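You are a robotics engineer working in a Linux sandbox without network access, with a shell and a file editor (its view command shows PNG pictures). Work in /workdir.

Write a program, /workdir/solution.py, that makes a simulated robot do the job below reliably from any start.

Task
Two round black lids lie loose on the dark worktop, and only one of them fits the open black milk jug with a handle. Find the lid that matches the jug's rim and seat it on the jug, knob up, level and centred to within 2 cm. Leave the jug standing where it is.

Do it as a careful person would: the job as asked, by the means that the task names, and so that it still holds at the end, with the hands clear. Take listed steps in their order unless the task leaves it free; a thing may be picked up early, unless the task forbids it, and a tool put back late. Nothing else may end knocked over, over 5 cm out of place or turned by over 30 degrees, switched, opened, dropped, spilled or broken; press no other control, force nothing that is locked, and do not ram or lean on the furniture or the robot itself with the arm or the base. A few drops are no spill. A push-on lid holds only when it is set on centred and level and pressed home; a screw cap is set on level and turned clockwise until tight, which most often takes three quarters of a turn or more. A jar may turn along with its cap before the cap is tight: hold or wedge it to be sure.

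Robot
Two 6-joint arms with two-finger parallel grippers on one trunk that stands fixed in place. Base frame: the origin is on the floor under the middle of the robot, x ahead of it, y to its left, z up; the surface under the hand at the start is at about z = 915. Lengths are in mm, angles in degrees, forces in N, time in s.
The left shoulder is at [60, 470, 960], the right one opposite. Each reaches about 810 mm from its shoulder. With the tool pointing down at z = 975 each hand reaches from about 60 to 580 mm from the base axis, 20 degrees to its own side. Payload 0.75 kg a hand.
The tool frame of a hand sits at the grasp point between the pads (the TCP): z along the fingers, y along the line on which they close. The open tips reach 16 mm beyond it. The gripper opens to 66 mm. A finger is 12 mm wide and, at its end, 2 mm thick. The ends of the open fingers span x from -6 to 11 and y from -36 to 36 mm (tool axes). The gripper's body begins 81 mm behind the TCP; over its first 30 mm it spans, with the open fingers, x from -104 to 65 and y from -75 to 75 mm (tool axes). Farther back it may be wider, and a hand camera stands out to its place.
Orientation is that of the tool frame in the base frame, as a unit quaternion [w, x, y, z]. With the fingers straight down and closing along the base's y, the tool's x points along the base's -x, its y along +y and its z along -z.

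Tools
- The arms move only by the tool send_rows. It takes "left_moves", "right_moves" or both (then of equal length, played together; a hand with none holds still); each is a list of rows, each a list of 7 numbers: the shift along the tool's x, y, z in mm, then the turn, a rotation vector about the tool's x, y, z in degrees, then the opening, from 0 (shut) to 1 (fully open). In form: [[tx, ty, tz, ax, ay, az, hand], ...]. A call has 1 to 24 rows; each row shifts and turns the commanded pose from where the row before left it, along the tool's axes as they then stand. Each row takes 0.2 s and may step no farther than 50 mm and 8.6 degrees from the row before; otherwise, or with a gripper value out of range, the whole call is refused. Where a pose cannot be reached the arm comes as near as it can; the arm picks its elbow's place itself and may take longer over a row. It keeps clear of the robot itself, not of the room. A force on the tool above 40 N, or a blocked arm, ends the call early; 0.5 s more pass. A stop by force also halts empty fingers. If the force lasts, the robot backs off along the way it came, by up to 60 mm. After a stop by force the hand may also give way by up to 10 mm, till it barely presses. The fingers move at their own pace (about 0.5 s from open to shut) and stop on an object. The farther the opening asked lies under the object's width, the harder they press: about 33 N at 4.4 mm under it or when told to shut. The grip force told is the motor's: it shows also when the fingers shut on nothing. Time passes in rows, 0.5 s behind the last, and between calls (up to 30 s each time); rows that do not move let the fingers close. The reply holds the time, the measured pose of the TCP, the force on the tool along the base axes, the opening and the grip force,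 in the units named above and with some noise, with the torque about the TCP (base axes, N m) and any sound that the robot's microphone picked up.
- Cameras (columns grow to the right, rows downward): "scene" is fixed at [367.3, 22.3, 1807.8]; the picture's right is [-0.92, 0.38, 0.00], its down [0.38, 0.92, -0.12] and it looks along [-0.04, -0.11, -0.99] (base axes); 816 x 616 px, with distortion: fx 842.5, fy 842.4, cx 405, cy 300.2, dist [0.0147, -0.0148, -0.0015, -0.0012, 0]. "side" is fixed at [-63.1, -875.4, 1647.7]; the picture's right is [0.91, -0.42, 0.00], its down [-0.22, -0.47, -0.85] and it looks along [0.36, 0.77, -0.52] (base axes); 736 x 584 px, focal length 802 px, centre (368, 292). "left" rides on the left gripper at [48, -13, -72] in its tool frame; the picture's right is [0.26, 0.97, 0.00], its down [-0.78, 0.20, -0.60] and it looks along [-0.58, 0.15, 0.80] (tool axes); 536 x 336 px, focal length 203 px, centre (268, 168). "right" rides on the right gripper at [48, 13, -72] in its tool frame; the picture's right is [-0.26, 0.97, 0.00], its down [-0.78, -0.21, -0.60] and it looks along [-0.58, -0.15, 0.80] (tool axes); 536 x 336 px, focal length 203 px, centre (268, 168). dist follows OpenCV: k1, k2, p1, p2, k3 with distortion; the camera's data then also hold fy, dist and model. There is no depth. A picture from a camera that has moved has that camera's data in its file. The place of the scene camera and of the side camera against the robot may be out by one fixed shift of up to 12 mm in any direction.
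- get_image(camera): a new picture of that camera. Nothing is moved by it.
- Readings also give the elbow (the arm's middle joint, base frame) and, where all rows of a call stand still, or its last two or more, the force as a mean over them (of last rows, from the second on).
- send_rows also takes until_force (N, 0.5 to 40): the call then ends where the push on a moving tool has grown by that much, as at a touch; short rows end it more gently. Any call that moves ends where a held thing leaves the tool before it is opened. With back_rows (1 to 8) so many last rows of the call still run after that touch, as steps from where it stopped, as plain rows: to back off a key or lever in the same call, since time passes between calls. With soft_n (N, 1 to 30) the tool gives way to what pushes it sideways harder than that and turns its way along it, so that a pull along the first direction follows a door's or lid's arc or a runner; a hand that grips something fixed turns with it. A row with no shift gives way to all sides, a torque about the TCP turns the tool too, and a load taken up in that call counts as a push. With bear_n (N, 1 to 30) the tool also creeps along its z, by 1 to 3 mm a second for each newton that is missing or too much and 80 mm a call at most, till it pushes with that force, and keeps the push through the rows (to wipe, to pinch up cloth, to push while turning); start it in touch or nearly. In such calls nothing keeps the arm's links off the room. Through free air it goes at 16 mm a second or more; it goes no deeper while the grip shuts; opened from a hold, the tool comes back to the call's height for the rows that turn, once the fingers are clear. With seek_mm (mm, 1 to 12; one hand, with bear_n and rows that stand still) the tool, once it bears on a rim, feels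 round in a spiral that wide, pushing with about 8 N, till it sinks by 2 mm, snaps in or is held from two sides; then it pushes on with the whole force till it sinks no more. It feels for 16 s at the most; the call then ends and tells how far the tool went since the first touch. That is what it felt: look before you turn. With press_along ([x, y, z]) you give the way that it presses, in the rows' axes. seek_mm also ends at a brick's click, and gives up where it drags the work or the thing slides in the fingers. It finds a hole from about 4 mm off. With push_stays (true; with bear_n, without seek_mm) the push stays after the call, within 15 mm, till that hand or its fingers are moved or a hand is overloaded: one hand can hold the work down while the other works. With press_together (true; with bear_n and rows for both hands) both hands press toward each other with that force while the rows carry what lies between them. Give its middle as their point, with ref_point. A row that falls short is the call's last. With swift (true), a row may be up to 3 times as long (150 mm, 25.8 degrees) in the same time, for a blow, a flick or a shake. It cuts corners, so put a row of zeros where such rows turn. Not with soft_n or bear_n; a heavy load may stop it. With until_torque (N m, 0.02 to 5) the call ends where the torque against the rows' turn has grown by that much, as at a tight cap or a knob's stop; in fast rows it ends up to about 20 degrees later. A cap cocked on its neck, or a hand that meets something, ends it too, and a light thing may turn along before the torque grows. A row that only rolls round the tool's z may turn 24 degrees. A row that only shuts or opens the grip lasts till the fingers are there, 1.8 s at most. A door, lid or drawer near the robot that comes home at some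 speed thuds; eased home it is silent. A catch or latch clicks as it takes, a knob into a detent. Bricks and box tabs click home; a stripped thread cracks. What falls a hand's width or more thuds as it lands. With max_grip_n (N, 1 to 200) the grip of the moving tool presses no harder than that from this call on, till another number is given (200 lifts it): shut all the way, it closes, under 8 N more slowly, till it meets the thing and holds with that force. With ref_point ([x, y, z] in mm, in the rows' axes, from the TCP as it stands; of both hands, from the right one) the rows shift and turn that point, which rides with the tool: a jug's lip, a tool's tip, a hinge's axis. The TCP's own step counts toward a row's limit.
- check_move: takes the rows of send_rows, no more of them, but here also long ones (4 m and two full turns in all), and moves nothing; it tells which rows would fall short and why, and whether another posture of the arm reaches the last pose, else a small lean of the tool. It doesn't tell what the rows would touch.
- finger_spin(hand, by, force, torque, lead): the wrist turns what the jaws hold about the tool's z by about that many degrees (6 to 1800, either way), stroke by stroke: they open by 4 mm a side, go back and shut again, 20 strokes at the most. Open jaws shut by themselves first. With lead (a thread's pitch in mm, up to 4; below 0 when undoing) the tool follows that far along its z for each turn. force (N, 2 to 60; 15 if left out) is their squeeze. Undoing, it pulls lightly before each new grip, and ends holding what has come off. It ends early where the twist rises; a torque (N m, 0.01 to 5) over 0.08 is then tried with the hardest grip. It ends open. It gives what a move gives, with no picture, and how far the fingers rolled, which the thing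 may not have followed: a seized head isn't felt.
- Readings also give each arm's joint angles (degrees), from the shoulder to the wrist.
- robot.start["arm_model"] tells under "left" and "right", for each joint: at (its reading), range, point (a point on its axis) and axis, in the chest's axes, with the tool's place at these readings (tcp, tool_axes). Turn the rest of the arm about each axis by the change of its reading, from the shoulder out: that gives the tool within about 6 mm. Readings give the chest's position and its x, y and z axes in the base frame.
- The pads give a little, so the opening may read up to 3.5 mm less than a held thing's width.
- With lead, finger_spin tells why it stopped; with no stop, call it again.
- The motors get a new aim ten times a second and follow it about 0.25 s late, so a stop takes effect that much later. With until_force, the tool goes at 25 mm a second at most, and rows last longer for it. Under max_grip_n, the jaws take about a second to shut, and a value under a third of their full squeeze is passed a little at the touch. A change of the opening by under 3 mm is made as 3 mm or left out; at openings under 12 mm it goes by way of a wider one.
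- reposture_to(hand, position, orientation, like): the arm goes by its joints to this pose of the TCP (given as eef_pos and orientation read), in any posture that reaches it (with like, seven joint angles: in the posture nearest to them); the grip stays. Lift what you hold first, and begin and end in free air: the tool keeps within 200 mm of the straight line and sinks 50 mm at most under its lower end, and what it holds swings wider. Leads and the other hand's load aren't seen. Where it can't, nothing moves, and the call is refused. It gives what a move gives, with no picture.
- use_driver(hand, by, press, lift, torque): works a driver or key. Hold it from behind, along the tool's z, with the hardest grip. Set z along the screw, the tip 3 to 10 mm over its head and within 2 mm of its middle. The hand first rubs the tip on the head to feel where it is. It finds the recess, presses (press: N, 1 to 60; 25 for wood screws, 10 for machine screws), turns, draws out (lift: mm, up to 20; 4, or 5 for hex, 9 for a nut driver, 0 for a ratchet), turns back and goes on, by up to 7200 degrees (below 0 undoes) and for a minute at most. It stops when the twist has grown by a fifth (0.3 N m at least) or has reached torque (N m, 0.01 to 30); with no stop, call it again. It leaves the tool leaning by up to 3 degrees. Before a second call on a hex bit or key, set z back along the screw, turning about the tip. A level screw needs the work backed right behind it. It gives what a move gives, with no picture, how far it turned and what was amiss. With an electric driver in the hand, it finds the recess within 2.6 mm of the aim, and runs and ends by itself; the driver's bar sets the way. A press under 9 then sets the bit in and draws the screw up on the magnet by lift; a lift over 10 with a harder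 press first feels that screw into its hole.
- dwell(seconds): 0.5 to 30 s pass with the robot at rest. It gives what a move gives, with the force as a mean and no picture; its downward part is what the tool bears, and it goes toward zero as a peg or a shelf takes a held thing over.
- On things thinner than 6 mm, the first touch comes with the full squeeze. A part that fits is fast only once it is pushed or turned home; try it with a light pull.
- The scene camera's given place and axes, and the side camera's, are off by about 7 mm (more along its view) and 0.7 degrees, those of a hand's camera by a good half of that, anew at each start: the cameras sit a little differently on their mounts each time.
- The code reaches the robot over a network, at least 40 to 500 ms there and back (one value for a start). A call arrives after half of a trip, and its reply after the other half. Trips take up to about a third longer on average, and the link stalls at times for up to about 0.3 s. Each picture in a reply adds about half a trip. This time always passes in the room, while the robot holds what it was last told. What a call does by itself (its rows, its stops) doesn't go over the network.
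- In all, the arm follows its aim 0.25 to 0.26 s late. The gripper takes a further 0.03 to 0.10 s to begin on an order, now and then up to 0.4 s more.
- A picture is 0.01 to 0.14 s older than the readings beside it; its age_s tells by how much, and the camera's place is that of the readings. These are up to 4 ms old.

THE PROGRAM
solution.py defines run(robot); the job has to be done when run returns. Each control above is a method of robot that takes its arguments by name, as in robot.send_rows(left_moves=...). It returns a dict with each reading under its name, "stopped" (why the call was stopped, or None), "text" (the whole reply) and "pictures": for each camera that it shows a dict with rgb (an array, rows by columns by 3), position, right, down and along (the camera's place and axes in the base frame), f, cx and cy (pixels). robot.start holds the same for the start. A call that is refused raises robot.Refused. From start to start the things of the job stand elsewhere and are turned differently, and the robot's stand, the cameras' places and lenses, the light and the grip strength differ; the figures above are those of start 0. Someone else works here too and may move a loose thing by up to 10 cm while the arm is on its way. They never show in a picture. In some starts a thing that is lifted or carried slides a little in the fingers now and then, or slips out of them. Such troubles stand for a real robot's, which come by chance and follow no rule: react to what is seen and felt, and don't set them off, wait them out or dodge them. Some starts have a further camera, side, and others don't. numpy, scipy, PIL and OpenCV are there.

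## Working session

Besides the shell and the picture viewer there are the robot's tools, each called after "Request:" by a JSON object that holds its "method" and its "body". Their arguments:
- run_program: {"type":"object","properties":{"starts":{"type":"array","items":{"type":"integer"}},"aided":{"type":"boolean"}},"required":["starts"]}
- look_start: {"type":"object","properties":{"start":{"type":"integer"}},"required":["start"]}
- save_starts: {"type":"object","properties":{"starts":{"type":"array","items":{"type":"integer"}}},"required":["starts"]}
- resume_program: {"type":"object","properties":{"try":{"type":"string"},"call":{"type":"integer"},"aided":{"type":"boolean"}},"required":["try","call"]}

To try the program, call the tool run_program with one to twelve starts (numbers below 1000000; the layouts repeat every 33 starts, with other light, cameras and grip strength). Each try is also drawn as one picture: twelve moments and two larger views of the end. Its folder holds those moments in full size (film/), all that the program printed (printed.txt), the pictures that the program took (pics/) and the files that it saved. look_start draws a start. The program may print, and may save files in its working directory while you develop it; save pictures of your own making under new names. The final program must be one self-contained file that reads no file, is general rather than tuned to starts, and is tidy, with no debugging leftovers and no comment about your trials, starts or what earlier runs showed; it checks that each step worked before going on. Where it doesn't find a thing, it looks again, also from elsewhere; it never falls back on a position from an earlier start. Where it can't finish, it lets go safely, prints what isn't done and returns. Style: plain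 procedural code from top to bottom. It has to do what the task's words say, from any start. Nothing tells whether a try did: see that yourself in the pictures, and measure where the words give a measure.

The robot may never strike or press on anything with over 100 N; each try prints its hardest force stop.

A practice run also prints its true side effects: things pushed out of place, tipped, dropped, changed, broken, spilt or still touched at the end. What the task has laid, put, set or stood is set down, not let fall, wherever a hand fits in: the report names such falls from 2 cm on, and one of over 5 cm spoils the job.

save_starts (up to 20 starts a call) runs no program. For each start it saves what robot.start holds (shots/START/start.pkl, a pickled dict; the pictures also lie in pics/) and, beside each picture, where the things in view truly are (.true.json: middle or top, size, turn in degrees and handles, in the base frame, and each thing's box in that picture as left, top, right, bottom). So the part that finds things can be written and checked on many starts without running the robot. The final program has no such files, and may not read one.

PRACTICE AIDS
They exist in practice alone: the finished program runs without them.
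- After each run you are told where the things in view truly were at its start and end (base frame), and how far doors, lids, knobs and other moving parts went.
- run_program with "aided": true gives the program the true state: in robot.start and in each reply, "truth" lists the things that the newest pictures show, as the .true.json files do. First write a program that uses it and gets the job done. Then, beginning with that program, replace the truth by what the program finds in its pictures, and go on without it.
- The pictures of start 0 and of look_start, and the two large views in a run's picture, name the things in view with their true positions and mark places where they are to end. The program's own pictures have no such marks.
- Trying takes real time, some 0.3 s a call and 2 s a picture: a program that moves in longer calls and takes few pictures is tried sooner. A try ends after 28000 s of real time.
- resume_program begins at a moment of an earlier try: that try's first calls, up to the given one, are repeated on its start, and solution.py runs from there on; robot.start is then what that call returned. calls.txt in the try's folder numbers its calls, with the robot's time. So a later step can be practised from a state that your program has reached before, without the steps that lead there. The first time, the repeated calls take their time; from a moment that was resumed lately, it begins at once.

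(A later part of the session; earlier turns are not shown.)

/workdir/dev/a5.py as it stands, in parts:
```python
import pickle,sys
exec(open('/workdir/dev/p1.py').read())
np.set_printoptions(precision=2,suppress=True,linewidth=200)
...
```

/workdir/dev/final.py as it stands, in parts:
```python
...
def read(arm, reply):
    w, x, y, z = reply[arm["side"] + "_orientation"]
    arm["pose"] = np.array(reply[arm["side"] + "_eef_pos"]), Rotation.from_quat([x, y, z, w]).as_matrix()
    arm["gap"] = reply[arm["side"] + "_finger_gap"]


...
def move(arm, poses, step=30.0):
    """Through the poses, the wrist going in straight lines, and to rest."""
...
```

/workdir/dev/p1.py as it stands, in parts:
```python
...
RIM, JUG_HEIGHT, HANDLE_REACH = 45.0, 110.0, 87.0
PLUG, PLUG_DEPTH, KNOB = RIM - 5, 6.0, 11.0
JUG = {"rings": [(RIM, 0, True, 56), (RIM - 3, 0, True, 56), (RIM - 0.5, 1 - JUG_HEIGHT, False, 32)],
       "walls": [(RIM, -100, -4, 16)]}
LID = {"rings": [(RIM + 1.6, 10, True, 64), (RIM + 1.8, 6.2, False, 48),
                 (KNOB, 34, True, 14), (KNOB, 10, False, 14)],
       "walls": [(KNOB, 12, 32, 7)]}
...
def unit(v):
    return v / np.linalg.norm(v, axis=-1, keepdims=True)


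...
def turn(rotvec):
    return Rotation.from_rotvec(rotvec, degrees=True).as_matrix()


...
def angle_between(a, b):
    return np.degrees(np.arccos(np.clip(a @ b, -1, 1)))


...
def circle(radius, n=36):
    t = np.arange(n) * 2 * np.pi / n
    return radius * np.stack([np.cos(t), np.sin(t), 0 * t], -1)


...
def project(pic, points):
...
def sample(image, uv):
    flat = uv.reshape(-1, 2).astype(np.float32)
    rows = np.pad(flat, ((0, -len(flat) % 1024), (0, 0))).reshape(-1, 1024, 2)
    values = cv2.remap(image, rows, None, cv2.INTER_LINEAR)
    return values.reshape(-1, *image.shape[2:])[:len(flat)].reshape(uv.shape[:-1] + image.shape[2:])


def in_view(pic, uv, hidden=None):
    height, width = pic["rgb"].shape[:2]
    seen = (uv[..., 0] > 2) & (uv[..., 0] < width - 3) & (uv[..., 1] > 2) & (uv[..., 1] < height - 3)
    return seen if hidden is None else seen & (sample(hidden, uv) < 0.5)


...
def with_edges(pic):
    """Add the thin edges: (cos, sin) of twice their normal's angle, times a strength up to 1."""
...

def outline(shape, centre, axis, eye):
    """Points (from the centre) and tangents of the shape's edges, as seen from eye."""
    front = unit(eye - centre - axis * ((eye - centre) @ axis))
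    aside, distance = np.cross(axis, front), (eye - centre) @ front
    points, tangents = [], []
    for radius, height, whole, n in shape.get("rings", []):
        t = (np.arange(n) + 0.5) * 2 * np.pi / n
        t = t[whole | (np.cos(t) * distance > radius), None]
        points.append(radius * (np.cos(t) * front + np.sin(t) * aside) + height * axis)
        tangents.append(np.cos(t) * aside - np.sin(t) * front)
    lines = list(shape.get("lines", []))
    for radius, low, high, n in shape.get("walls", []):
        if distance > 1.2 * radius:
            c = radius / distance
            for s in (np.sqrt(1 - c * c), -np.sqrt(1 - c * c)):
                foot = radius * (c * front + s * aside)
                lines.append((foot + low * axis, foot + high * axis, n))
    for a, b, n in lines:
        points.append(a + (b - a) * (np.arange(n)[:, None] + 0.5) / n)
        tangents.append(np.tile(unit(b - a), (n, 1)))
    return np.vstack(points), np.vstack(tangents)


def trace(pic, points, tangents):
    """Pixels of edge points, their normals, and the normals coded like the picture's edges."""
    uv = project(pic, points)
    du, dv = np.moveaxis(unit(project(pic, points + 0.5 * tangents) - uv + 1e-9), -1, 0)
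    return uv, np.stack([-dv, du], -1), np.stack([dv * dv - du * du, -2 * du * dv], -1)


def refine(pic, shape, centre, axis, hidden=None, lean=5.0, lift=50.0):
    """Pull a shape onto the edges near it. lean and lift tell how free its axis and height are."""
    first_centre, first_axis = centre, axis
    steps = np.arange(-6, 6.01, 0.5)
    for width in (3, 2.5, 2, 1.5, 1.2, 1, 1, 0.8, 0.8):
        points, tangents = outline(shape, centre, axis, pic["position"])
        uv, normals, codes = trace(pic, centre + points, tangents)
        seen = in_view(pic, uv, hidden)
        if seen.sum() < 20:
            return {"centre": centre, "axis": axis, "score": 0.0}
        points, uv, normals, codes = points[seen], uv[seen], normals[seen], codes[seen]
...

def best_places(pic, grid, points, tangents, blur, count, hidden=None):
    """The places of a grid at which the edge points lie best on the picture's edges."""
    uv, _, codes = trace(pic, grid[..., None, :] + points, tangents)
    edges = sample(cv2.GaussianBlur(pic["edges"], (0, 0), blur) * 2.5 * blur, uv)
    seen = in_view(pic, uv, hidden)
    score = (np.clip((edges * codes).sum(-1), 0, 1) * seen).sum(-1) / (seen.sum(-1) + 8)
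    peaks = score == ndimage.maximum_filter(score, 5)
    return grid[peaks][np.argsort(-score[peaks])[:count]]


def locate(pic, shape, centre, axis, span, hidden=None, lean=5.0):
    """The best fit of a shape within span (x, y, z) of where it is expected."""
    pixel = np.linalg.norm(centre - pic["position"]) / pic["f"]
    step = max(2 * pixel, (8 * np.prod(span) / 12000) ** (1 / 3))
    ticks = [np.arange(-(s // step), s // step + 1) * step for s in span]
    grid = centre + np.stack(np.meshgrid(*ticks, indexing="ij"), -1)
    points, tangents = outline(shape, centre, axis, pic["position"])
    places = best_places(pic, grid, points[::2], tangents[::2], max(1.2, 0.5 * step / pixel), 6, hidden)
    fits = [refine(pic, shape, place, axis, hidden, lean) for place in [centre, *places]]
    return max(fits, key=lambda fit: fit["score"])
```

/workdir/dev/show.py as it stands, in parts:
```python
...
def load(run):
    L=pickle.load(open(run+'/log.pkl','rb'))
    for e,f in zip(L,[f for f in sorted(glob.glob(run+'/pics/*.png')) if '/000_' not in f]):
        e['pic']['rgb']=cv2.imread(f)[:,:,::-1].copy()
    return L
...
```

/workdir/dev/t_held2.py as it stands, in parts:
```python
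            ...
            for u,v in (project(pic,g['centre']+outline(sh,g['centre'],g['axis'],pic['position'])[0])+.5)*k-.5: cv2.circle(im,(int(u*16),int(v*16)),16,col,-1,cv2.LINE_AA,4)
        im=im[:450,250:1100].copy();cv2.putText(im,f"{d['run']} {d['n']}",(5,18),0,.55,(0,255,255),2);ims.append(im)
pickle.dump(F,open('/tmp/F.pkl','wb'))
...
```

View /tmp/a.png

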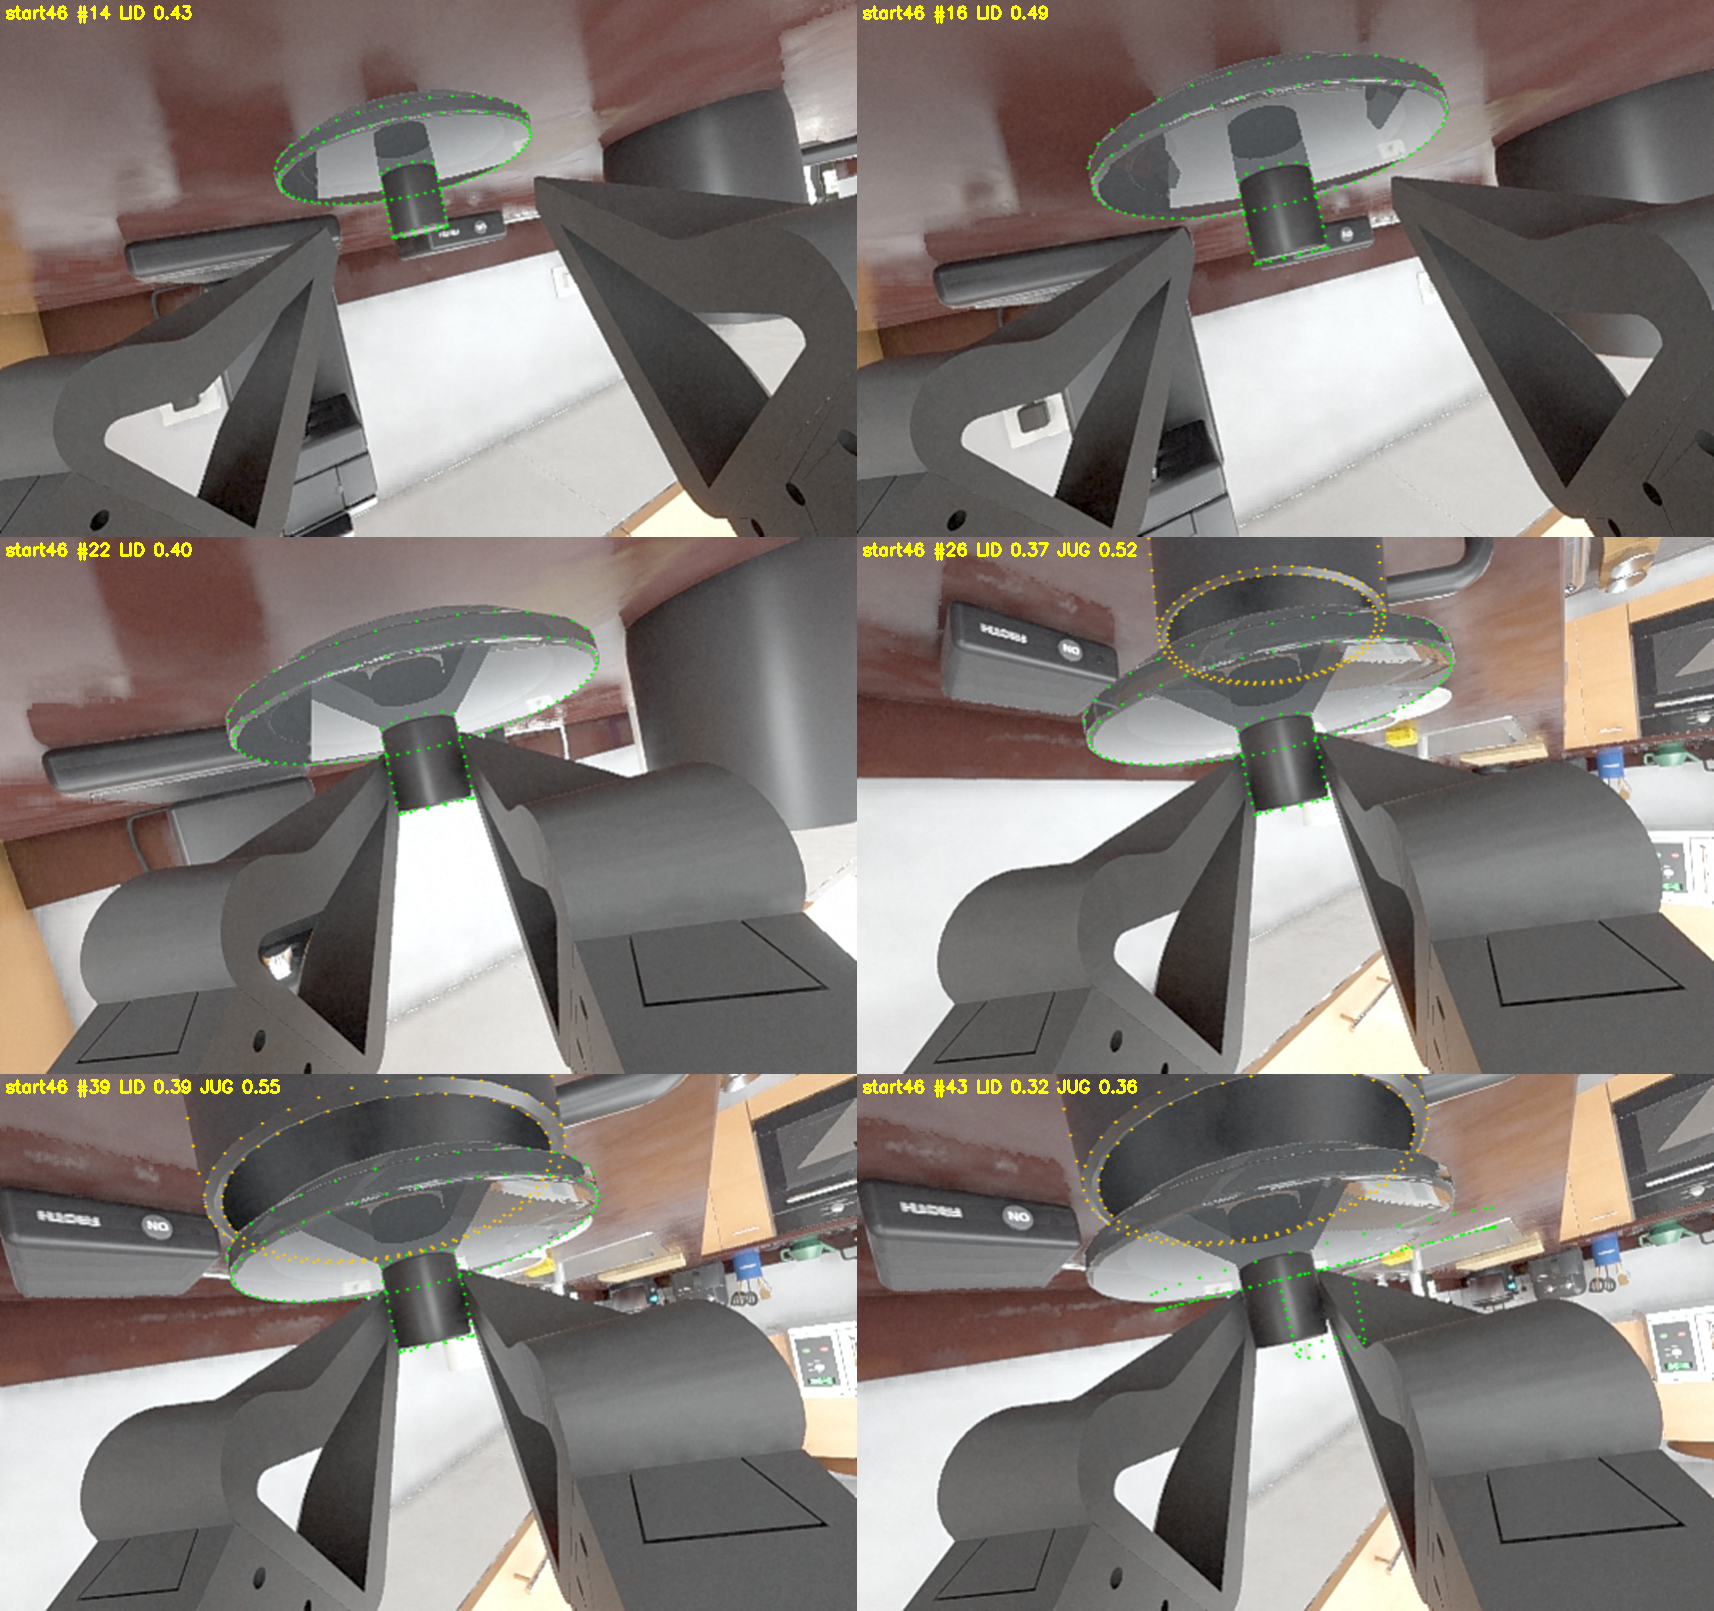

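```bash
cd /workdir
cp -r dev dev_v1
python3 - <<'E'
import re
s=open('dev/p1.py').read()
a=s.index('def outline('); 
new='''def outline(shape, centre, axis, eye):
    """Points (from the centre) and tangents of the shape's edges, as seen from eye."""
    eye = eye - centre
    front = unit(eye - axis * (eye @ axis))
    aside, distance = np.cross(axis, front), eye @ front
    points, tangents = [], []
    for radius, height, whole, n in shape.get("rings", []):
        t = (np.arange(n) + 0.5) * 2 * np.pi / n
        t = t[whole | (np.cos(t) * distance > radius), None]
        points.append(radius * (np.cos(t) * front + np.sin(t) * aside) + height * axis)
        tangents.append(np.cos(t) * aside - np.sin(t) * front)
    lines = list(shape.get("lines", []))
    for radius, low, high, n in shape.get("walls", []):
        if distance > 1.2 * radius:
            c = radius / distance
            for s in (np.sqrt(1 - c * c), -np.sqrt(1 - c * c)):
                foot = radius * (c * front + s * aside)
                lines.append((foot + low * axis, foot + high * axis, n))
    for a, b, n in lines:
        points.append(a + (b - a) * (np.arange(n)[:, None] + 0.5) / n)
        tangents.append(np.tile(unit(b - a), (n, 1)))
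    points, tangents = np.vstack(points), np.vstack(tangents)
    radius, height = shape.get("brim", (0, np.inf))
    if eye @ axis > height:
        under = np.maximum(height - points @ axis, 0)
        crossing = points + (eye - points) * (under / (eye @ axis - height + under))[:, None]
        seen = (under == 0) | (np.linalg.norm(crossing - height * axis, axis=1) > radius)
        return points[seen], tangents[seen]
    return points, tangents


def trace(pic, points, tangents):
    """Pixels of edge points, their normals, and the normals coded like the picture's edges."""
    uv = project(pic, points)
    du, dv = np.moveaxis(unit(project(pic, points + 0.5 * tangents) - uv + 1e-9), -1, 0)
    return uv, np.stack([-dv, du], -1), np.stack([dv * dv - du * du, -2 * du * dv], -1)


def refine(pic, shape, centre, axis, freedom, hidden=None):
    """Pull a shape onto the edges near it. Each row of freedom is a shift and turn that it may well make."""
    steps, drift = np.arange(-6, 6.01, 0.5), np.zeros(len(freedom))
    for width in WIDTHS:
        points, tangents = outline(shape, centre, axis, pic["position"])
        uv, normals, codes = trace(pic, centre + points, tangents)
        seen = in_view(pic, uv, hidden)
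        if seen.sum() < 20:
            return {"centre": centre, "axis": axis, "score": 0.0, "length": 0.0, "drift": drift}
        points, uv, normals, codes = points[seen], uv[seen], normals[seen], codes[seen]
        share = 1 / (np.exp(-((uv[:, None] - uv) ** 2).sum(-1) / SIG) * np.clip(codes @ codes.T, 0, 1)).sum(1)
        edges = sample(pic["edges"], uv[:, None] + steps[:, None] * normals[:, None])
        strength = np.linalg.norm(edges, axis=-1)
        agreement = np.clip((edges * codes[:, None]).sum(-1) / (strength + 1e-6), 0, 1) ** 4
        pull = 0.5 * strength * agreement * np.exp(-steps ** 2 / (2 * width ** 2))
        support = pull.sum(1)
        offset, weight = pull @ steps / (support + 1e-6), share * support / (support + 0.25)
        motions = freedom[:, None, :3] + np.radians(np.cross(freedom[:, None, 3:], points))
        J = 200 * ((project(pic, centre + points + motions / 200) - uv) * normals).sum(-1)
        step = 1.3 * np.linalg.solve(J * weight @ J.T + 4 * width ** 2 * np.eye(len(J)),
                                     J @ (weight * offset) - 4 * width ** 2 * drift)
        shift, spin = np.split(step @ freedom, 2)
        centre, axis, drift = centre + shift, turn(spin) @ axis, drift + step
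    length = share @ np.minimum(support, 1)
    return {"centre": centre, "axis": axis, "score": length / (share.sum() + 10), "length": length, "drift": drift}


'''
b=s.index('def best_places(')
s=s[:a]+new+s[b:]
s=s.replace('''    fits = [refine(pic, shape, place, axis, hidden, lean) for place in [centre, *places]]''','''    freedom = np.diag([50, 50, 50, lean, lean, 0])[:5]
    fits = [refine(pic, shape, place, axis, freedom, hidden) for place in [centre, *places]]''')
open('/tmp/q1.py','w').write(s)
E
cat > dev/t_held3.py <<'E'
import sys,pickle,time,itertools
exec(open('/tmp/q1.py').read())
from multiprocessing import Pool
np.set_printoptions(precision=1,suppress=True,linewidth=200)
D=pickle.load(open('/tmp/ds.pkl','rb'))
for d in D: d['pic']=with_edges(d['pic'])
M0=LID
M1={"rings": [(46.4, 10, True, 56), (46.8, 6.3, False, 80), (39.8,.2,False,80),(KNOB, 34, True, 14), (KNOB, 10, False, 20)],
    "walls": [(KNOB, 12, 32, 8),(47,6.6,9.4,4),(40,.7,5,4)],'brim':(47,6)}
M2={"rings": [(46.4, 10, True, 64), (46.8, 6.3, False, 80), (KNOB, 34, True, 14), (KNOB, 10, False, 20)],
    "walls": [(KNOB, 12, 32, 8),(47,6.6,9.4,4)]}
PAD=np.array([2.5,0,6.6]); Y=np.array([0,1.,0])
def held(pic,M,c0,a0,sd,key,pen):
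    fits=[]
    for deg in range(-12,13,3):
        S=turn(deg*Y); ax=S@a0; c=PAD+S@(c0-PAD); fore=np.cross(Y,ax)
        grid=c+np.arange(-15,5,.7)[:,None,None]*ax+np.arange(-2,2.1,1)[:,None]*Y
        P,T=outline(M,c,ax,pic['position'])
        for pl in best_places(pic,grid,P,T,1.2,2):
            F=np.array([[*(5*ax),0,0,0],[*(2*Y),0,0,0],[*(sd*fore),0,0,0],[*np.radians(np.cross(2*Y,pl-PAD)),*(2*Y)],[0,0,0,*(.7*fore)]])
            fits.append(refine(pic,M,pl,ax,F))
    f=max(fits,key=lambda f:f[key]*(1-pen*(sd*f['drift'][2])**2))
    return f,fits
def ang(a): return (np.degrees(np.arctan2(a[0],a[2]))+180)%360
def job(cfg):
    global SIG,WIDTHS
    name,SIG,sd,key,pen,WIDTHS=cfg; M=globals()[name]; E=[];A=[];t=time.time()
    for d in D:
        if d['gt'] is None or d['gap']>30: continue
        a0=[x for x in D if x['run']==d['run'] and x['pick']==d['pick']][0]['old'][1]
        if d['run'].endswith('19') and d['pick']<125 and d['n']>120: a0=turn([0,6,0])@np.array([-.82,0,-.57])
        a0=unit(a0*(1,0,1))
        f,_=held(d['pic'],M,d['held0'][0],a0,sd,key,pen); e=f['centre']-d['gt']; ax=f['axis']
        E.append([e@np.cross(Y,ax),e[1],e@ax]); A.append(angle_between(ax,d['rim'][1])-d['tl']['tilt'])
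    E=np.array(E);n=np.linalg.norm(E,axis=1)
    return f"{cfg[:5]} {len(cfg[5])} n{len(E)} med {np.median(E,0)} mad {1.5*np.median(abs(E-np.median(E,0)),0)} pct {np.percentile(n,[50,75,90,100])} >3.5: {(n>3.5).sum()} tilt {np.percentile(np.abs(A),[50,90,100])} {(time.time()-t)/len(E):.2f}s"
if __name__=='__main__':
    W=(3, 2.5, 2, 1.5, 1.2, 1, 1, 0.8, 0.8); W2=(2,1.5,1.2,1,1,.8,.8)
    cf=[(m,s,sd,k,pen,w) for m,s,k in (('M0',1e-6,'score'),('M1',1e-6,'score'),('M1',25,'length'),('M2',25,'length'),('M1',25,'score')) for sd,pen,w in ((.2,0,W2),(.7,.01,W2),(.7,.01,W))]
    with Pool(2) as p:
        for r in p.imap(job,cf): print(r)
E
OMP_NUM_THREADS=1 python3 dev/t_held3.py; grep -h STOPPED runs/01*/printed.txt | cut -c1-260 | sort | uniq | shuf -n 5 --random-source=dev/p1.py
```

```text
('M0', 1e-06, 0.2, 'score', 0) 7 n106 med [-0.2  0.1  0.8] mad [1.4 0.6 1. ] pct [1.7 2.6 3.2 5. ] >3.5: 8 tilt [0.7 2.7 4. ] 0.21s
('M0', 1e-06, 0.7, 'score', 0.01) 7 n106 med [-0.1  0.1  0.8] mad [1.3 0.6 0.9] pct [1.6 2.2 2.9 5. ] >3.5: 4 tilt [0.7 2.4 4. ] 0.21s
('M0', 1e-06, 0.7, 'score', 0.01) 9 n106 med [-0.1  0.1  0.8] mad [1.2 0.6 1. ] pct [1.6 2.3 2.9 5.1] >3.5: 3 tilt [0.7 2.8 4.2] 0.25s
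('M1', 1e-06, 0.2, 'score', 0) 7 n106 med [0.1 0.3 1. ] mad [1.6 0.7 0.8] pct [1.9 2.7 3.5 5.3] >3.5: 12 tilt [0.8 2.7 4. ] 0.30s
('M1', 1e-06, 0.7, 'score', 0.01) 7 n106 med [0.  0.2 1. ] mad [1.3 0.6 0.8] pct [1.7 2.2 2.8 5. ] >3.5: 4 tilt [0.8 2.7 4. ] 0.32s
('M1', 1e-06, 0.7, 'score', 0.01) 9 n106 med [-0.1  0.2  1. ] mad [1.2 0.7 0.9] pct [1.7 2.2 2.8 5. ] >3.5: 4 tilt [0.7 2.7 4. ] 0.38s
('M1', 25, 0.2, 'length', 0) 7 n106 med [0.2 0.2 1. ] mad [1.7 0.6 0.8] pct [2.  2.7 3.5 5.3] >3.5: 12 tilt [0.7 2.  4. ] 0.29s
('M1', 25, 0.7, 'length', 0.01) 7 n106 med [0.2 0.2 0.9] mad [1.7 0.6 0.8] pct [1.9 2.4 3.1 5.2] >3.5: 5 tilt [0.7 2.  4. ] 0.28s
('M1', 25, 0.7, 'length', 0.01) 9 n106 med [0.2 0.2 1. ] mad [1.7 0.6 0.8] pct [1.9 2.4 2.9 5.2] >3.5: 3 tilt [0.7 2.  4. ] 0.34s
('M2', 25, 0.2, 'length', 0) 7 n106 med [0.1 0.2 0.5] mad [2.  0.7 1. ] pct [1.9 2.8 3.6 5.3] >3.5: 12 tilt [0.8 2.3 5.1] 0.23s
('M2', 25, 0.7, 'length', 0.01) 7 n106 med [-0.2  0.2  0.5] mad [1.8 0.7 1. ] pct [1.8 2.4 3.2 5.3] >3.5: 8 tilt [0.8 2.  5.1] 0.24s
('M2', 25, 0.7, 'length', 0.01) 9 n106 med [0.  0.2 0.6] mad [1.7 0.7 1.1] pct [1.8 2.4 3.  5.3] >3.5: 7 tilt [0.9 2.4 6.8] 0.29s
('M1', 25, 0.2, 'score', 0) 7 n106 med [0.1 0.2 1. ] mad [1.7 0.6 0.8] pct [2.  2.7 3.5 5.3] >3.5: 12 tilt [0.9 2.9 6.5] 0.29s
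('M1', 25, 0.7, 'score', 0.01) 7 n106 med [-0.   0.2  1. ] mad [1.5 0.7 0.9] pct [1.9 2.4 3.1 5.2] >3.5: 5 tilt [0.9 2.6 6.4] 0.29s
('M1', 25, 0.7, 'score', 0.01) 9 n106 med [0.1 0.2 1. ] mad [1.6 0.6 0.8] pct [1.9 2.4 2.9 5.2] >3.5: 3 tilt [0.8 2.8 6.4] 0.36s
STOPPED 4 stopped in row 3 (right hand): the force on the tool passed its limit at 43 N (the readings are from after the stop); the commanded pose is now the measured one time: 7.2
STOPPED 3 stopped in row 3 (right hand): the force on the tool passed its limit at 47 N (the readings are from after the stop); the commanded pose is now the measured one time: 6.1
STOPPED 384 stopped in row 3 (left hand): the force on the tool passed its limit at 40 N (the readings are from after the stop); the commanded pose is now the measured one time: 819.0
STOPPED 29 stopped in row 7 (left hand): the force on the tool passed its limit at 40 N (the readings are from after the stop); the commanded pose is now the measured one time: 59.8
STOPPED 332 stopped in row 4 (left hand): the force on the tool passed its limit at 40 N (the readings are from after the stop); the commanded pose is now the measured one time: 704.3
```

```bash
cd /workdir; cat > dev/t_held4.py <<'E'
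exec(open('/workdir/dev/t_held3.py').read().split("if __name__")[0])
SIG=1e-6; WIDTHS=(3, 2.5, 2, 1.5, 1.2, 1, 1, 0.8, 0.8)
from collections import defaultdict
def job(d):
    a0=[x for x in D if x['run']==d['run'] and x['pick']==d['pick']][0]['old'][1]
    if d['run'].endswith('19') and d['pick']<125 and d['n']>120: a0=turn([0,6,0])@np.array([-.82,0,-.57])
    a0=unit(a0*(1,0,1)); out=[]
    for M in (M0,M1):
        f,_=held(d['pic'],M,d['held0'][0],a0,.7,'score',.01); ax=f['axis']; e=f['centre']-(d['gt'] if d['gt'] is not None else np.nan)
        out.append(([e@np.cross(Y,ax),e[1],e@ax],f['score'],f['drift'][2]*.7,(f['centre']-d['held0'][0])@ax,ang(ax)-ang(a0), np.nan if d['rim'] is None else angle_between(ax,d['rim'][1])))
    return out
with Pool(2) as p: O=p.map(job,D)
G=defaultdict(list)
for d,o in zip(D,O): G[d['run'][4:],d['pick'],d['gap']>30].append((d,o))
for k,v in G.items():
    s=f'{k} n{len(v)}'
    for m in (0,1):
        e=np.array([o[m][0] for d,o in v]); ok=~np.isnan(e[:,0])
        s+=f" | e {np.mean(e[ok],0) if ok.any() else ''} sd {np.std(e[ok],0) if ok.any() else ''} sc {min(o[m][1] for d,o in v):.2f} dr {np.mean([o[m][2] for d,o in v]):.1f} sl {min(o[m][3] for d,o in v):.0f}"
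    if k[2]: s+=f" tilt {[round(o[0][5],1) for d,o in v]} true {[(d['tl']['centre'][2],d['tl']['tilt']) for d,o in v]}"
    print(s)
E
OMP_NUM_THREADS=1 python3 dev/t_held4.py 2>&1 | sed 's/np.float64//g'
```

```text
('start13', 18, False) n9 | e [-1.1 -0.6  0.6] sd [0.6 0.8 0.5] sc 0.37 dr 0.6 sl 1 | e [-1.  -0.6  0.8] sd [0.5 0.8 0.5] sc 0.37 dr 0.7 sl 1
('start13', 18, True) n1 | e [-0.5 -2.1  0.7] sd [0. 0. 0.] sc 0.42 dr -0.1 sl 1 | e [-0.4 -2.1  0.7] sd [0. 0. 0.] sc 0.39 dr -0.0 sl 1 tilt [(0.0)] true [(1036.0, 0)]
('start24', 21, False) n4 | e [-1.2 -0.9  0.4] sd [0.7 0.1 0.6] sc 0.36 dr 1.1 sl -1 | e [-1.2 -1.   0.8] sd [0.7 0.1 0.6] sc 0.32 dr 1.2 sl -1
('start24', 21, True) n1 | e [-0.2 -1.1  0.2] sd [0. 0. 0.] sc 0.37 dr 0.6 sl -2 | e [-0.2 -1.2  0.9] sd [0. 0. 0.] sc 0.32 dr 1.0 sl -2 tilt [(0.9)] true [(1036.0, 0)]
('start1', 36, False) n5 | e [-1.8  0.5  1.1] sd [0.4 0.8 0.5] sc 0.28 dr 1.0 sl -4 | e [-1.1  0.3  1.3] sd [0.4 0.8 0.5] sc 0.29 dr 1.7 sl -4
('start1', 96, False) n6 | e [-1.1  0.2  0.9] sd [0.8 0.8 0.6] sc 0.29 dr 1.2 sl -4 | e [-0.7  0.1  1. ] sd [0.7 0.7 0.5] sc 0.31 dr 1.5 sl -4
('start1', 96, True) n1 | e [-0.7 -0.   1.2] sd [0. 0. 0.] sc 0.34 dr 1.1 sl -3 | e [-0.9 -0.1  1.4] sd [0. 0. 0.] sc 0.29 dr 1.2 sl -2 tilt [(0.0)] true [(1036.0, 0)]
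('start18', 23, False) n34 | e [0.2 0.4 0.7] sd [0.7 0.4 1.4] sc 0.34 dr 0.1 sl -7 | e [0.3 0.5 0.9] sd [0.8 0.4 1.4] sc 0.33 dr 0.0 sl -7
('start18', 23, True) n1 | e [-0.7 -0.1  0.8] sd [0. 0. 0.] sc 0.53 dr 0.3 sl -6 | e [-0.3 -0.2  0.8] sd [0. 0. 0.] sc 0.42 dr 0.7 sl -6 tilt [(0.6)] true [(1036.0, 0)]
('start19', 21, False) n1 | e  sd  sc 0.42 dr 0.8 sl 0 | e  sd  sc 0.41 dr 1.0 sl 1
('start19', 67, False) n4 | e [ 0.3 -0.2 -0.3] sd [0.3 0.2 0.4] sc 0.32 dr -0.2 sl 0 | e [ 0.2 -0.1  0.6] sd [0.9 0.4 0.9] sc 0.27 dr -0.1 sl 1
('start19', 67, True) n1 | e [-0.4  0.1  0. ] sd [0. 0. 0.] sc 0.35 dr -0.2 sl 1 | e [-1.  -0.2  1.4] sd [0. 0. 0.] sc 0.30 dr 0.1 sl 2 tilt [(1.7)] true [(1036.0, 0)]
('start19', 122, False) n2 | e  sd  sc 0.33 dr -0.2 sl 0 | e  sd  sc 0.35 dr 0.1 sl 1
('start19', 159, False) n2 | e [ 0.5 -0.6 -0.2] sd [0. 0. 0.] sc 0.33 dr 0.1 sl 1 | e [ 1.5 -0.5  0.7] sd [0. 0. 0.] sc 0.34 dr 0.0 sl 2
('start19', 206, False) n12 | e [ 1.4  0.2 -0.2] sd [1.5 0.5 1.7] sc 0.31 dr -0.1 sl -4 | e [1.8 0.3 0.7] sd [1.3 0.7 1.3] sc 0.28 dr -0.3 sl -1
('start19', 319, False) n2 | e [ 0.6 -0.1  1.1] sd [0. 0. 0.] sc 0.33 dr -0.3 sl 0 | e [-0.5 -0.2  0. ] sd [0. 0. 0.] sc 0.34 dr -0.2 sl 0
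('start19', 365, False) n3 | e [-0.5 -0.1  1.2] sd [0.1 0.2 0.2] sc 0.33 dr -0.4 sl 2 | e [-0.7 -0.1  1.2] sd [0.3 0.  0.2] sc 0.32 dr -0.2 sl 2
('start23', 20, False) n5 | e [-1.9  0.6  1.3] sd [0.4 0.7 0.2] sc 0.33 dr 0.7 sl 2 | e [-1.5  0.6  1.4] sd [0.5 0.7 0.2] sc 0.34 dr 1.1 sl 2
('start23', 20, True) n1 | e [-0.   1.5  2. ] sd [0. 0. 0.] sc 0.40 dr 0.0 sl 4 | e [-0.4  1.6  2. ] sd [0. 0. 0.] sc 0.35 dr -0.4 sl 4 tilt [(1.1)] true [(1036.0, 0)]
('start3', 37, False) n7 | e [-0.4 -0.4  1. ] sd [0.6 0.2 0.5] sc 0.31 dr 0.2 sl 3 | e [-0.1 -0.2  1.2] sd [0.5 0.3 0.5] sc 0.32 dr 0.2 sl 4
('start3', 37, True) n1 | e [0.  0.8 0.8] sd [0. 0. 0.] sc 0.35 dr 0.0 sl 2 | e [0.  0.5 1.6] sd [0. 0. 0.] sc 0.29 dr -0.3 sl 3 tilt [(1.5)] true [(1036.0, 0)]
('start46', 20, False) n22 | e [-0.5  0.1  0.6] sd [1.2 0.8 0.9] sc 0.32 dr 0.0 sl -2 | e [-0.   0.1  0.9] sd [1.3 0.8 0.8] sc 0.27 dr 0.2 sl -2
('start46', 20, True) n1 | e [-1.2 -2.5 -0.5] sd [0. 0. 0.] sc 0.32 dr 0.5 sl -2 | e [-0.7 -2.4  0.1] sd [0. 0. 0.] sc 0.34 dr 1.1 sl -1 tilt [(0.2)] true [(1036.0, 0)]
('start48', 21, False) n5 | e [-1.  -0.4  1.3] sd [0.6 0.3 0.2] sc 0.30 dr -0.4 sl 2 | e [-1.  -0.6  1.3] sd [0.6 0.3 0.2] sc 0.29 dr -0.6 sl 2
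('start48', 21, True) n1 | e [ 2.2 -0.1  0.9] sd [0. 0. 0.] sc 0.30 dr -0.6 sl 0 | e [ 0.4 -0.6  1.3] sd [0. 0. 0.] sc 0.27 dr -0.7 sl 0 tilt [(1.6)] true [(1036.0, 0)]
('start6', 58, False) n1 | e  sd  sc 0.39 dr 0.2 sl 1 | e  sd  sc 0.39 dr 0.3 sl 2
('start6', 95, False) n1 | e  sd  sc 0.35 dr 1.1 sl 1 | e  sd  sc 0.31 dr 1.4 sl 1
('start6', 131, False) n1 | e  sd  sc 0.38 dr 1.2 sl 1 | e  sd  sc 0.35 dr 1.4 sl 2
('start6', 163, False) n1 | e  sd  sc 0.36 dr 1.3 sl 1 | e  sd  sc 0.32 dr 1.7 sl 1
('start6', 195, False) n2 | e  sd  sc 0.37 dr 0.9 sl -4 | e  sd  sc 0.34 dr 1.1 sl -4
```

```bash
cd /workdir; cat > dev/t_held5.py <<'E'
exec(open('/workdir/dev/t_held3.py').read().split("if __name__")[0])
SIG=1e-6; WIDTHS=(3, 2.5, 2, 1.5, 1.2, 1, 1, 0.8, 0.8)
from collections import defaultdict
M3={"rings": [(RIM + 1.6, 10, True, 64), (RIM + 1.8, 6.2, False, 48),(KNOB, 34, True, 14), (KNOB, 10, False, 14)],"walls": [(KNOB, 12, 32, 7),(47,6.6,9.4,3)]}
def job(cfg):
    M,sd,pen=cfg; G=defaultdict(list); S=[]
    for d in D:
        if d['gt'] is None or d['gap']>30 or not d['fresh']: continue
        a0=[x for x in D if x['run']==d['run'] and x['pick']==d['pick']][0]['old'][1]
        if d['run'].endswith('19') and d['pick']<125 and d['n']>120: a0=turn([0,6,0])@np.array([-.82,0,-.57])
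        a0=unit(a0*(1,0,1))
        f,_=held(d['pic'],globals()[M],d['held0'][0],a0,sd,'score',pen); ax=f['axis']; e=f['centre']-d['gt']
        G[d['run'],d['pick']].append([e@np.cross(Y,ax),e[1],e@ax]); S.append(f['score'])
    m=np.array([np.mean(v,0) for v in G.values()]); w=np.vstack([np.array(v)-np.mean(v,0) for v in G.values()])
    return f"{cfg} mean {m.mean(0).round(2)} between {m.std(0).round(2)} within {w.std(0).round(2)} max {abs(w).max(0)} score {min(S):.2f} fore {m[:,0].round(1)}"
np.set_printoptions(precision=2)
with Pool(2) as p:
    for r in p.imap(job,[(M,sd,pen) for M in('M0','M3','M1') for sd,pen in((.7,.01),(1.5,.01),(1.5,0),(3,.005))]): print(r)
E
OMP_NUM_THREADS=1 python3 dev/t_held5.py 2>&1 | sed 's/np.float64//g'
```

```text
('M0', 0.7, 0.01) mean [-0.47 -0.09  0.7 ] between [1.04 0.41 0.55] within [0.82 0.44 1.03] max [3.83 1.39 4.56] score 0.28 fore [-1.4 -1.7 -1.8 -1.   0.2  0.5  0.5  1.8  0.6 -0.5 -1.8 -0.4 -0.2 -1.3]
('M0', 1.5, 0.01) mean [-0.34 -0.12  0.66] between [0.97 0.35 0.49] within [0.81 0.45 1.03] max [3.78 1.36 4.56] score 0.30 fore [-1.2 -1.4 -1.  -0.4  0.4  0.3  1.2  1.9 -0.8 -0.6 -1.5 -0.3 -0.  -1.5]
('M0', 1.5, 0) mean [-0.35 -0.12  0.65] between [0.95 0.34 0.5 ] within [0.79 0.46 1.04] max [3.77 1.37 4.44] score 0.30 fore [-1.2 -1.4 -1.  -0.4  0.5  0.3  1.2  1.7 -0.8 -0.6 -1.5 -0.3 -0.  -1.5]
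('M0', 3, 0.005) mean [-0.3  -0.13  0.58] between [0.98 0.35 0.53] within [0.89 0.47 1.03] max [3.69 1.42 4.54] score 0.30 fore [-1.  -1.4 -0.8 -0.1  0.7  0.3 -0.2  2.4 -0.9 -0.6 -0.9 -0.2  0.  -1.4]
('M3', 0.7, 0.01) mean [-0.4  -0.15  0.68] between [0.88 0.4  0.56] within [0.77 0.45 1.04] max [3.82 1.44 4.44] score 0.29 fore [-1.2 -1.6 -1.5 -0.5  0.2  0.4  0.4  1.5  0.2 -0.6 -1.5 -0.3 -0.1 -1.3]
('M3', 1.5, 0.01) mean [-0.38 -0.16  0.62] between [0.69 0.37 0.55] within [0.77 0.45 1.06] max [3.74 1.45 4.37] score 0.32 fore [-1.  -1.4 -0.7 -0.3  0.1  0.3  0.2  1.   0.  -0.8 -1.3 -0.2 -0.  -1.3]
('M3', 1.5, 0) mean [-0.38 -0.16  0.63] between [0.69 0.37 0.55] within [0.77 0.45 1.06] max [3.74 1.45 4.37] score 0.32 fore [-1.  -1.4 -0.7 -0.3  0.1  0.3  0.2  1.   0.  -0.8 -1.3 -0.2 -0.  -1.3]
('M3', 3, 0.005) mean [-0.4  -0.14  0.64] between [0.61 0.37 0.5 ] within [0.94 0.47 1.13] max [4.06 1.5  4.39] score 0.32 fore [-0.9 -1.4 -0.5 -0.2 -0.1 -0.   0.1  0.8 -0.  -0.7 -1.2 -0.2  0.  -1.3]
('M1', 0.7, 0.01) mean [-0.27 -0.07  0.87] between [1.05 0.43 0.42] within [0.92 0.44 0.91] max [4.05 1.38 2.24] score 0.28 fore [-1.2 -1.7 -1.1 -0.6  0.4  0.9  1.5  1.8 -0.5 -0.7 -1.4 -0.1  0.2 -1.3]
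('M1', 1.5, 0.01) mean [-0.15 -0.04  0.91] between [0.97 0.43 0.32] within [0.93 0.45 0.91] max [4.05 1.39 2.27] score 0.28 fore [-0.9 -1.6 -0.7 -0.2  0.4  0.5  1.7  1.4  0.4 -0.8 -1.2  0.   0.3 -1.4]
('M1', 1.5, 0) mean [-0.12 -0.05  0.91] between [0.97 0.42 0.33] within [0.94 0.47 0.9 ] max [4.05 1.47 2.23] score 0.28 fore [-0.9 -1.6 -0.5 -0.2  0.4  0.5  1.7  1.5  0.4 -0.8 -1.2  0.   0.3 -1.4]
('M1', 3, 0.005) mean [-0.16 -0.07  0.91] between [0.88 0.41 0.32] within [0.95 0.48 0.92] max [4.18 1.49 2.26] score 0.27 fore [-0.8 -1.5 -0.4 -0.1  0.4  0.4  1.3  1.4 -0.2 -0.8 -1.  -0.   0.4 -1.4]
```

```bash
cd /workdir; cat > dev/t_held6.py <<'E'
exec(open('/workdir/dev/t_held3.py').read().split("if __name__")[0])
SIG=1e-6; WIDTHS=(3, 2.5, 2, 1.5, 1.2, 1, 1, 0.8, 0.8)
M3={"rings": [(RIM + 1.6, 10, True, 64), (RIM + 1.8, 6.2, False, 48),(KNOB, 34, True, 14), (KNOB, 10, False, 14)],"walls": [(KNOB, 12, 32, 7),(47,6.6,9.4,3)]}
ims=[]
for d in D:
    if d['gt'] is None or d['gap']>30: continue
    a0=[x for x in D if x['run']==d['run'] and x['pick']==d['pick']][0]['old'][1]
    if d['run'].endswith('19') and d['pick']<125 and d['n']>120: a0=turn([0,6,0])@np.array([-.82,0,-.57])
    a0=unit(a0*(1,0,1))
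    f,fits=held(d['pic'],M3,d['held0'][0],a0,1.5,'score',0); ax=f['axis']; e=f['centre']-d['gt']; e=np.array([e@np.cross(Y,ax),e[1],e@ax-.6])
    if np.linalg.norm(e)>2.6:
        print(d['run'],d['n'],d['fresh'],e,f['centre'],round(ang(ax),1),round(f['score'],2),d['tl']['centre'],d['tl']['tilt'],d['tj']['tilt'])
        pic=d['pic'];k=2.; im=cv2.resize((255*(pic['rgb'][:,:,::-1]/255.)**.6).astype(np.uint8),None,fx=k,fy=k,interpolation=cv2.INTER_CUBIC)
        for sh,g,col in ((M3,f,(0,255,0)),(JUG,{'centre':d['rim'][0],'axis':d['rim'][1]},(0,200,255))):
            for u,v in (project(pic,g['centre']+outline(sh,g['centre'],g['axis'],pic['position'])[0])+.5)*k-.5:
                if abs(u)<4000 and abs(v)<4000: cv2.circle(im,(int(u*16),int(v*16)),16,col,-1,cv2.LINE_AA,4)
        im=im[:360,200:880].copy();cv2.putText(im,f"{d['run']} {d['n']}",(5,18),0,.55,(0,255,255),2);ims.append(im)
ims=ims[:8]
if len(ims)%2: ims.append(ims[0]*0)
cv2.imwrite('/tmp/a.png',np.vstack([np.hstack(ims[j:j+2]) for j in range(0,len(ims),2)]))
E
OMP_NUM_THREADS=1 python3 dev/t_held6.py
```

```text
010_start18 155 False [-0.4  0.3  2.6] [24.2 -0.4 14.6] 66.2 0.34 [520.0, 111.0, 1041.0] 3 0
010_start18 167 True [-0.6  1.5  2.5] [24.  -0.3 14.6] 66.1 0.36 [513.0, 107.0, 1051.0] 4 0
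010_start18 172 True [-1.1  1.   2.6] [24.1 -0.4 14.7] 66.2 0.37 [515.0, 106.0, 1049.0] 4 0
010_start19 282 False [-2.5  0.5 -1.2] [25.   2.2 12.1] 72.7 0.31 [628.0, -1.0, 1040.0] 3 0
010_start19 286 True [-0.5  0.  -5.3] [27.   2.4 15.3] 70.6 0.4 [617.0, 10.0, 1047.0] 5 0
010_start46 26 True [-3.8  0.   2.4] [22.3 -1.3 19.9] 55.4 0.39 [408.0, 24.0, 1073.0] 8 0
010_start46 160 False [-0.2 -2.7 -0.9] [25.1 -0.8 16.2] 68.9 0.39 [435.0, 56.0, 1037.0] 1 0
```

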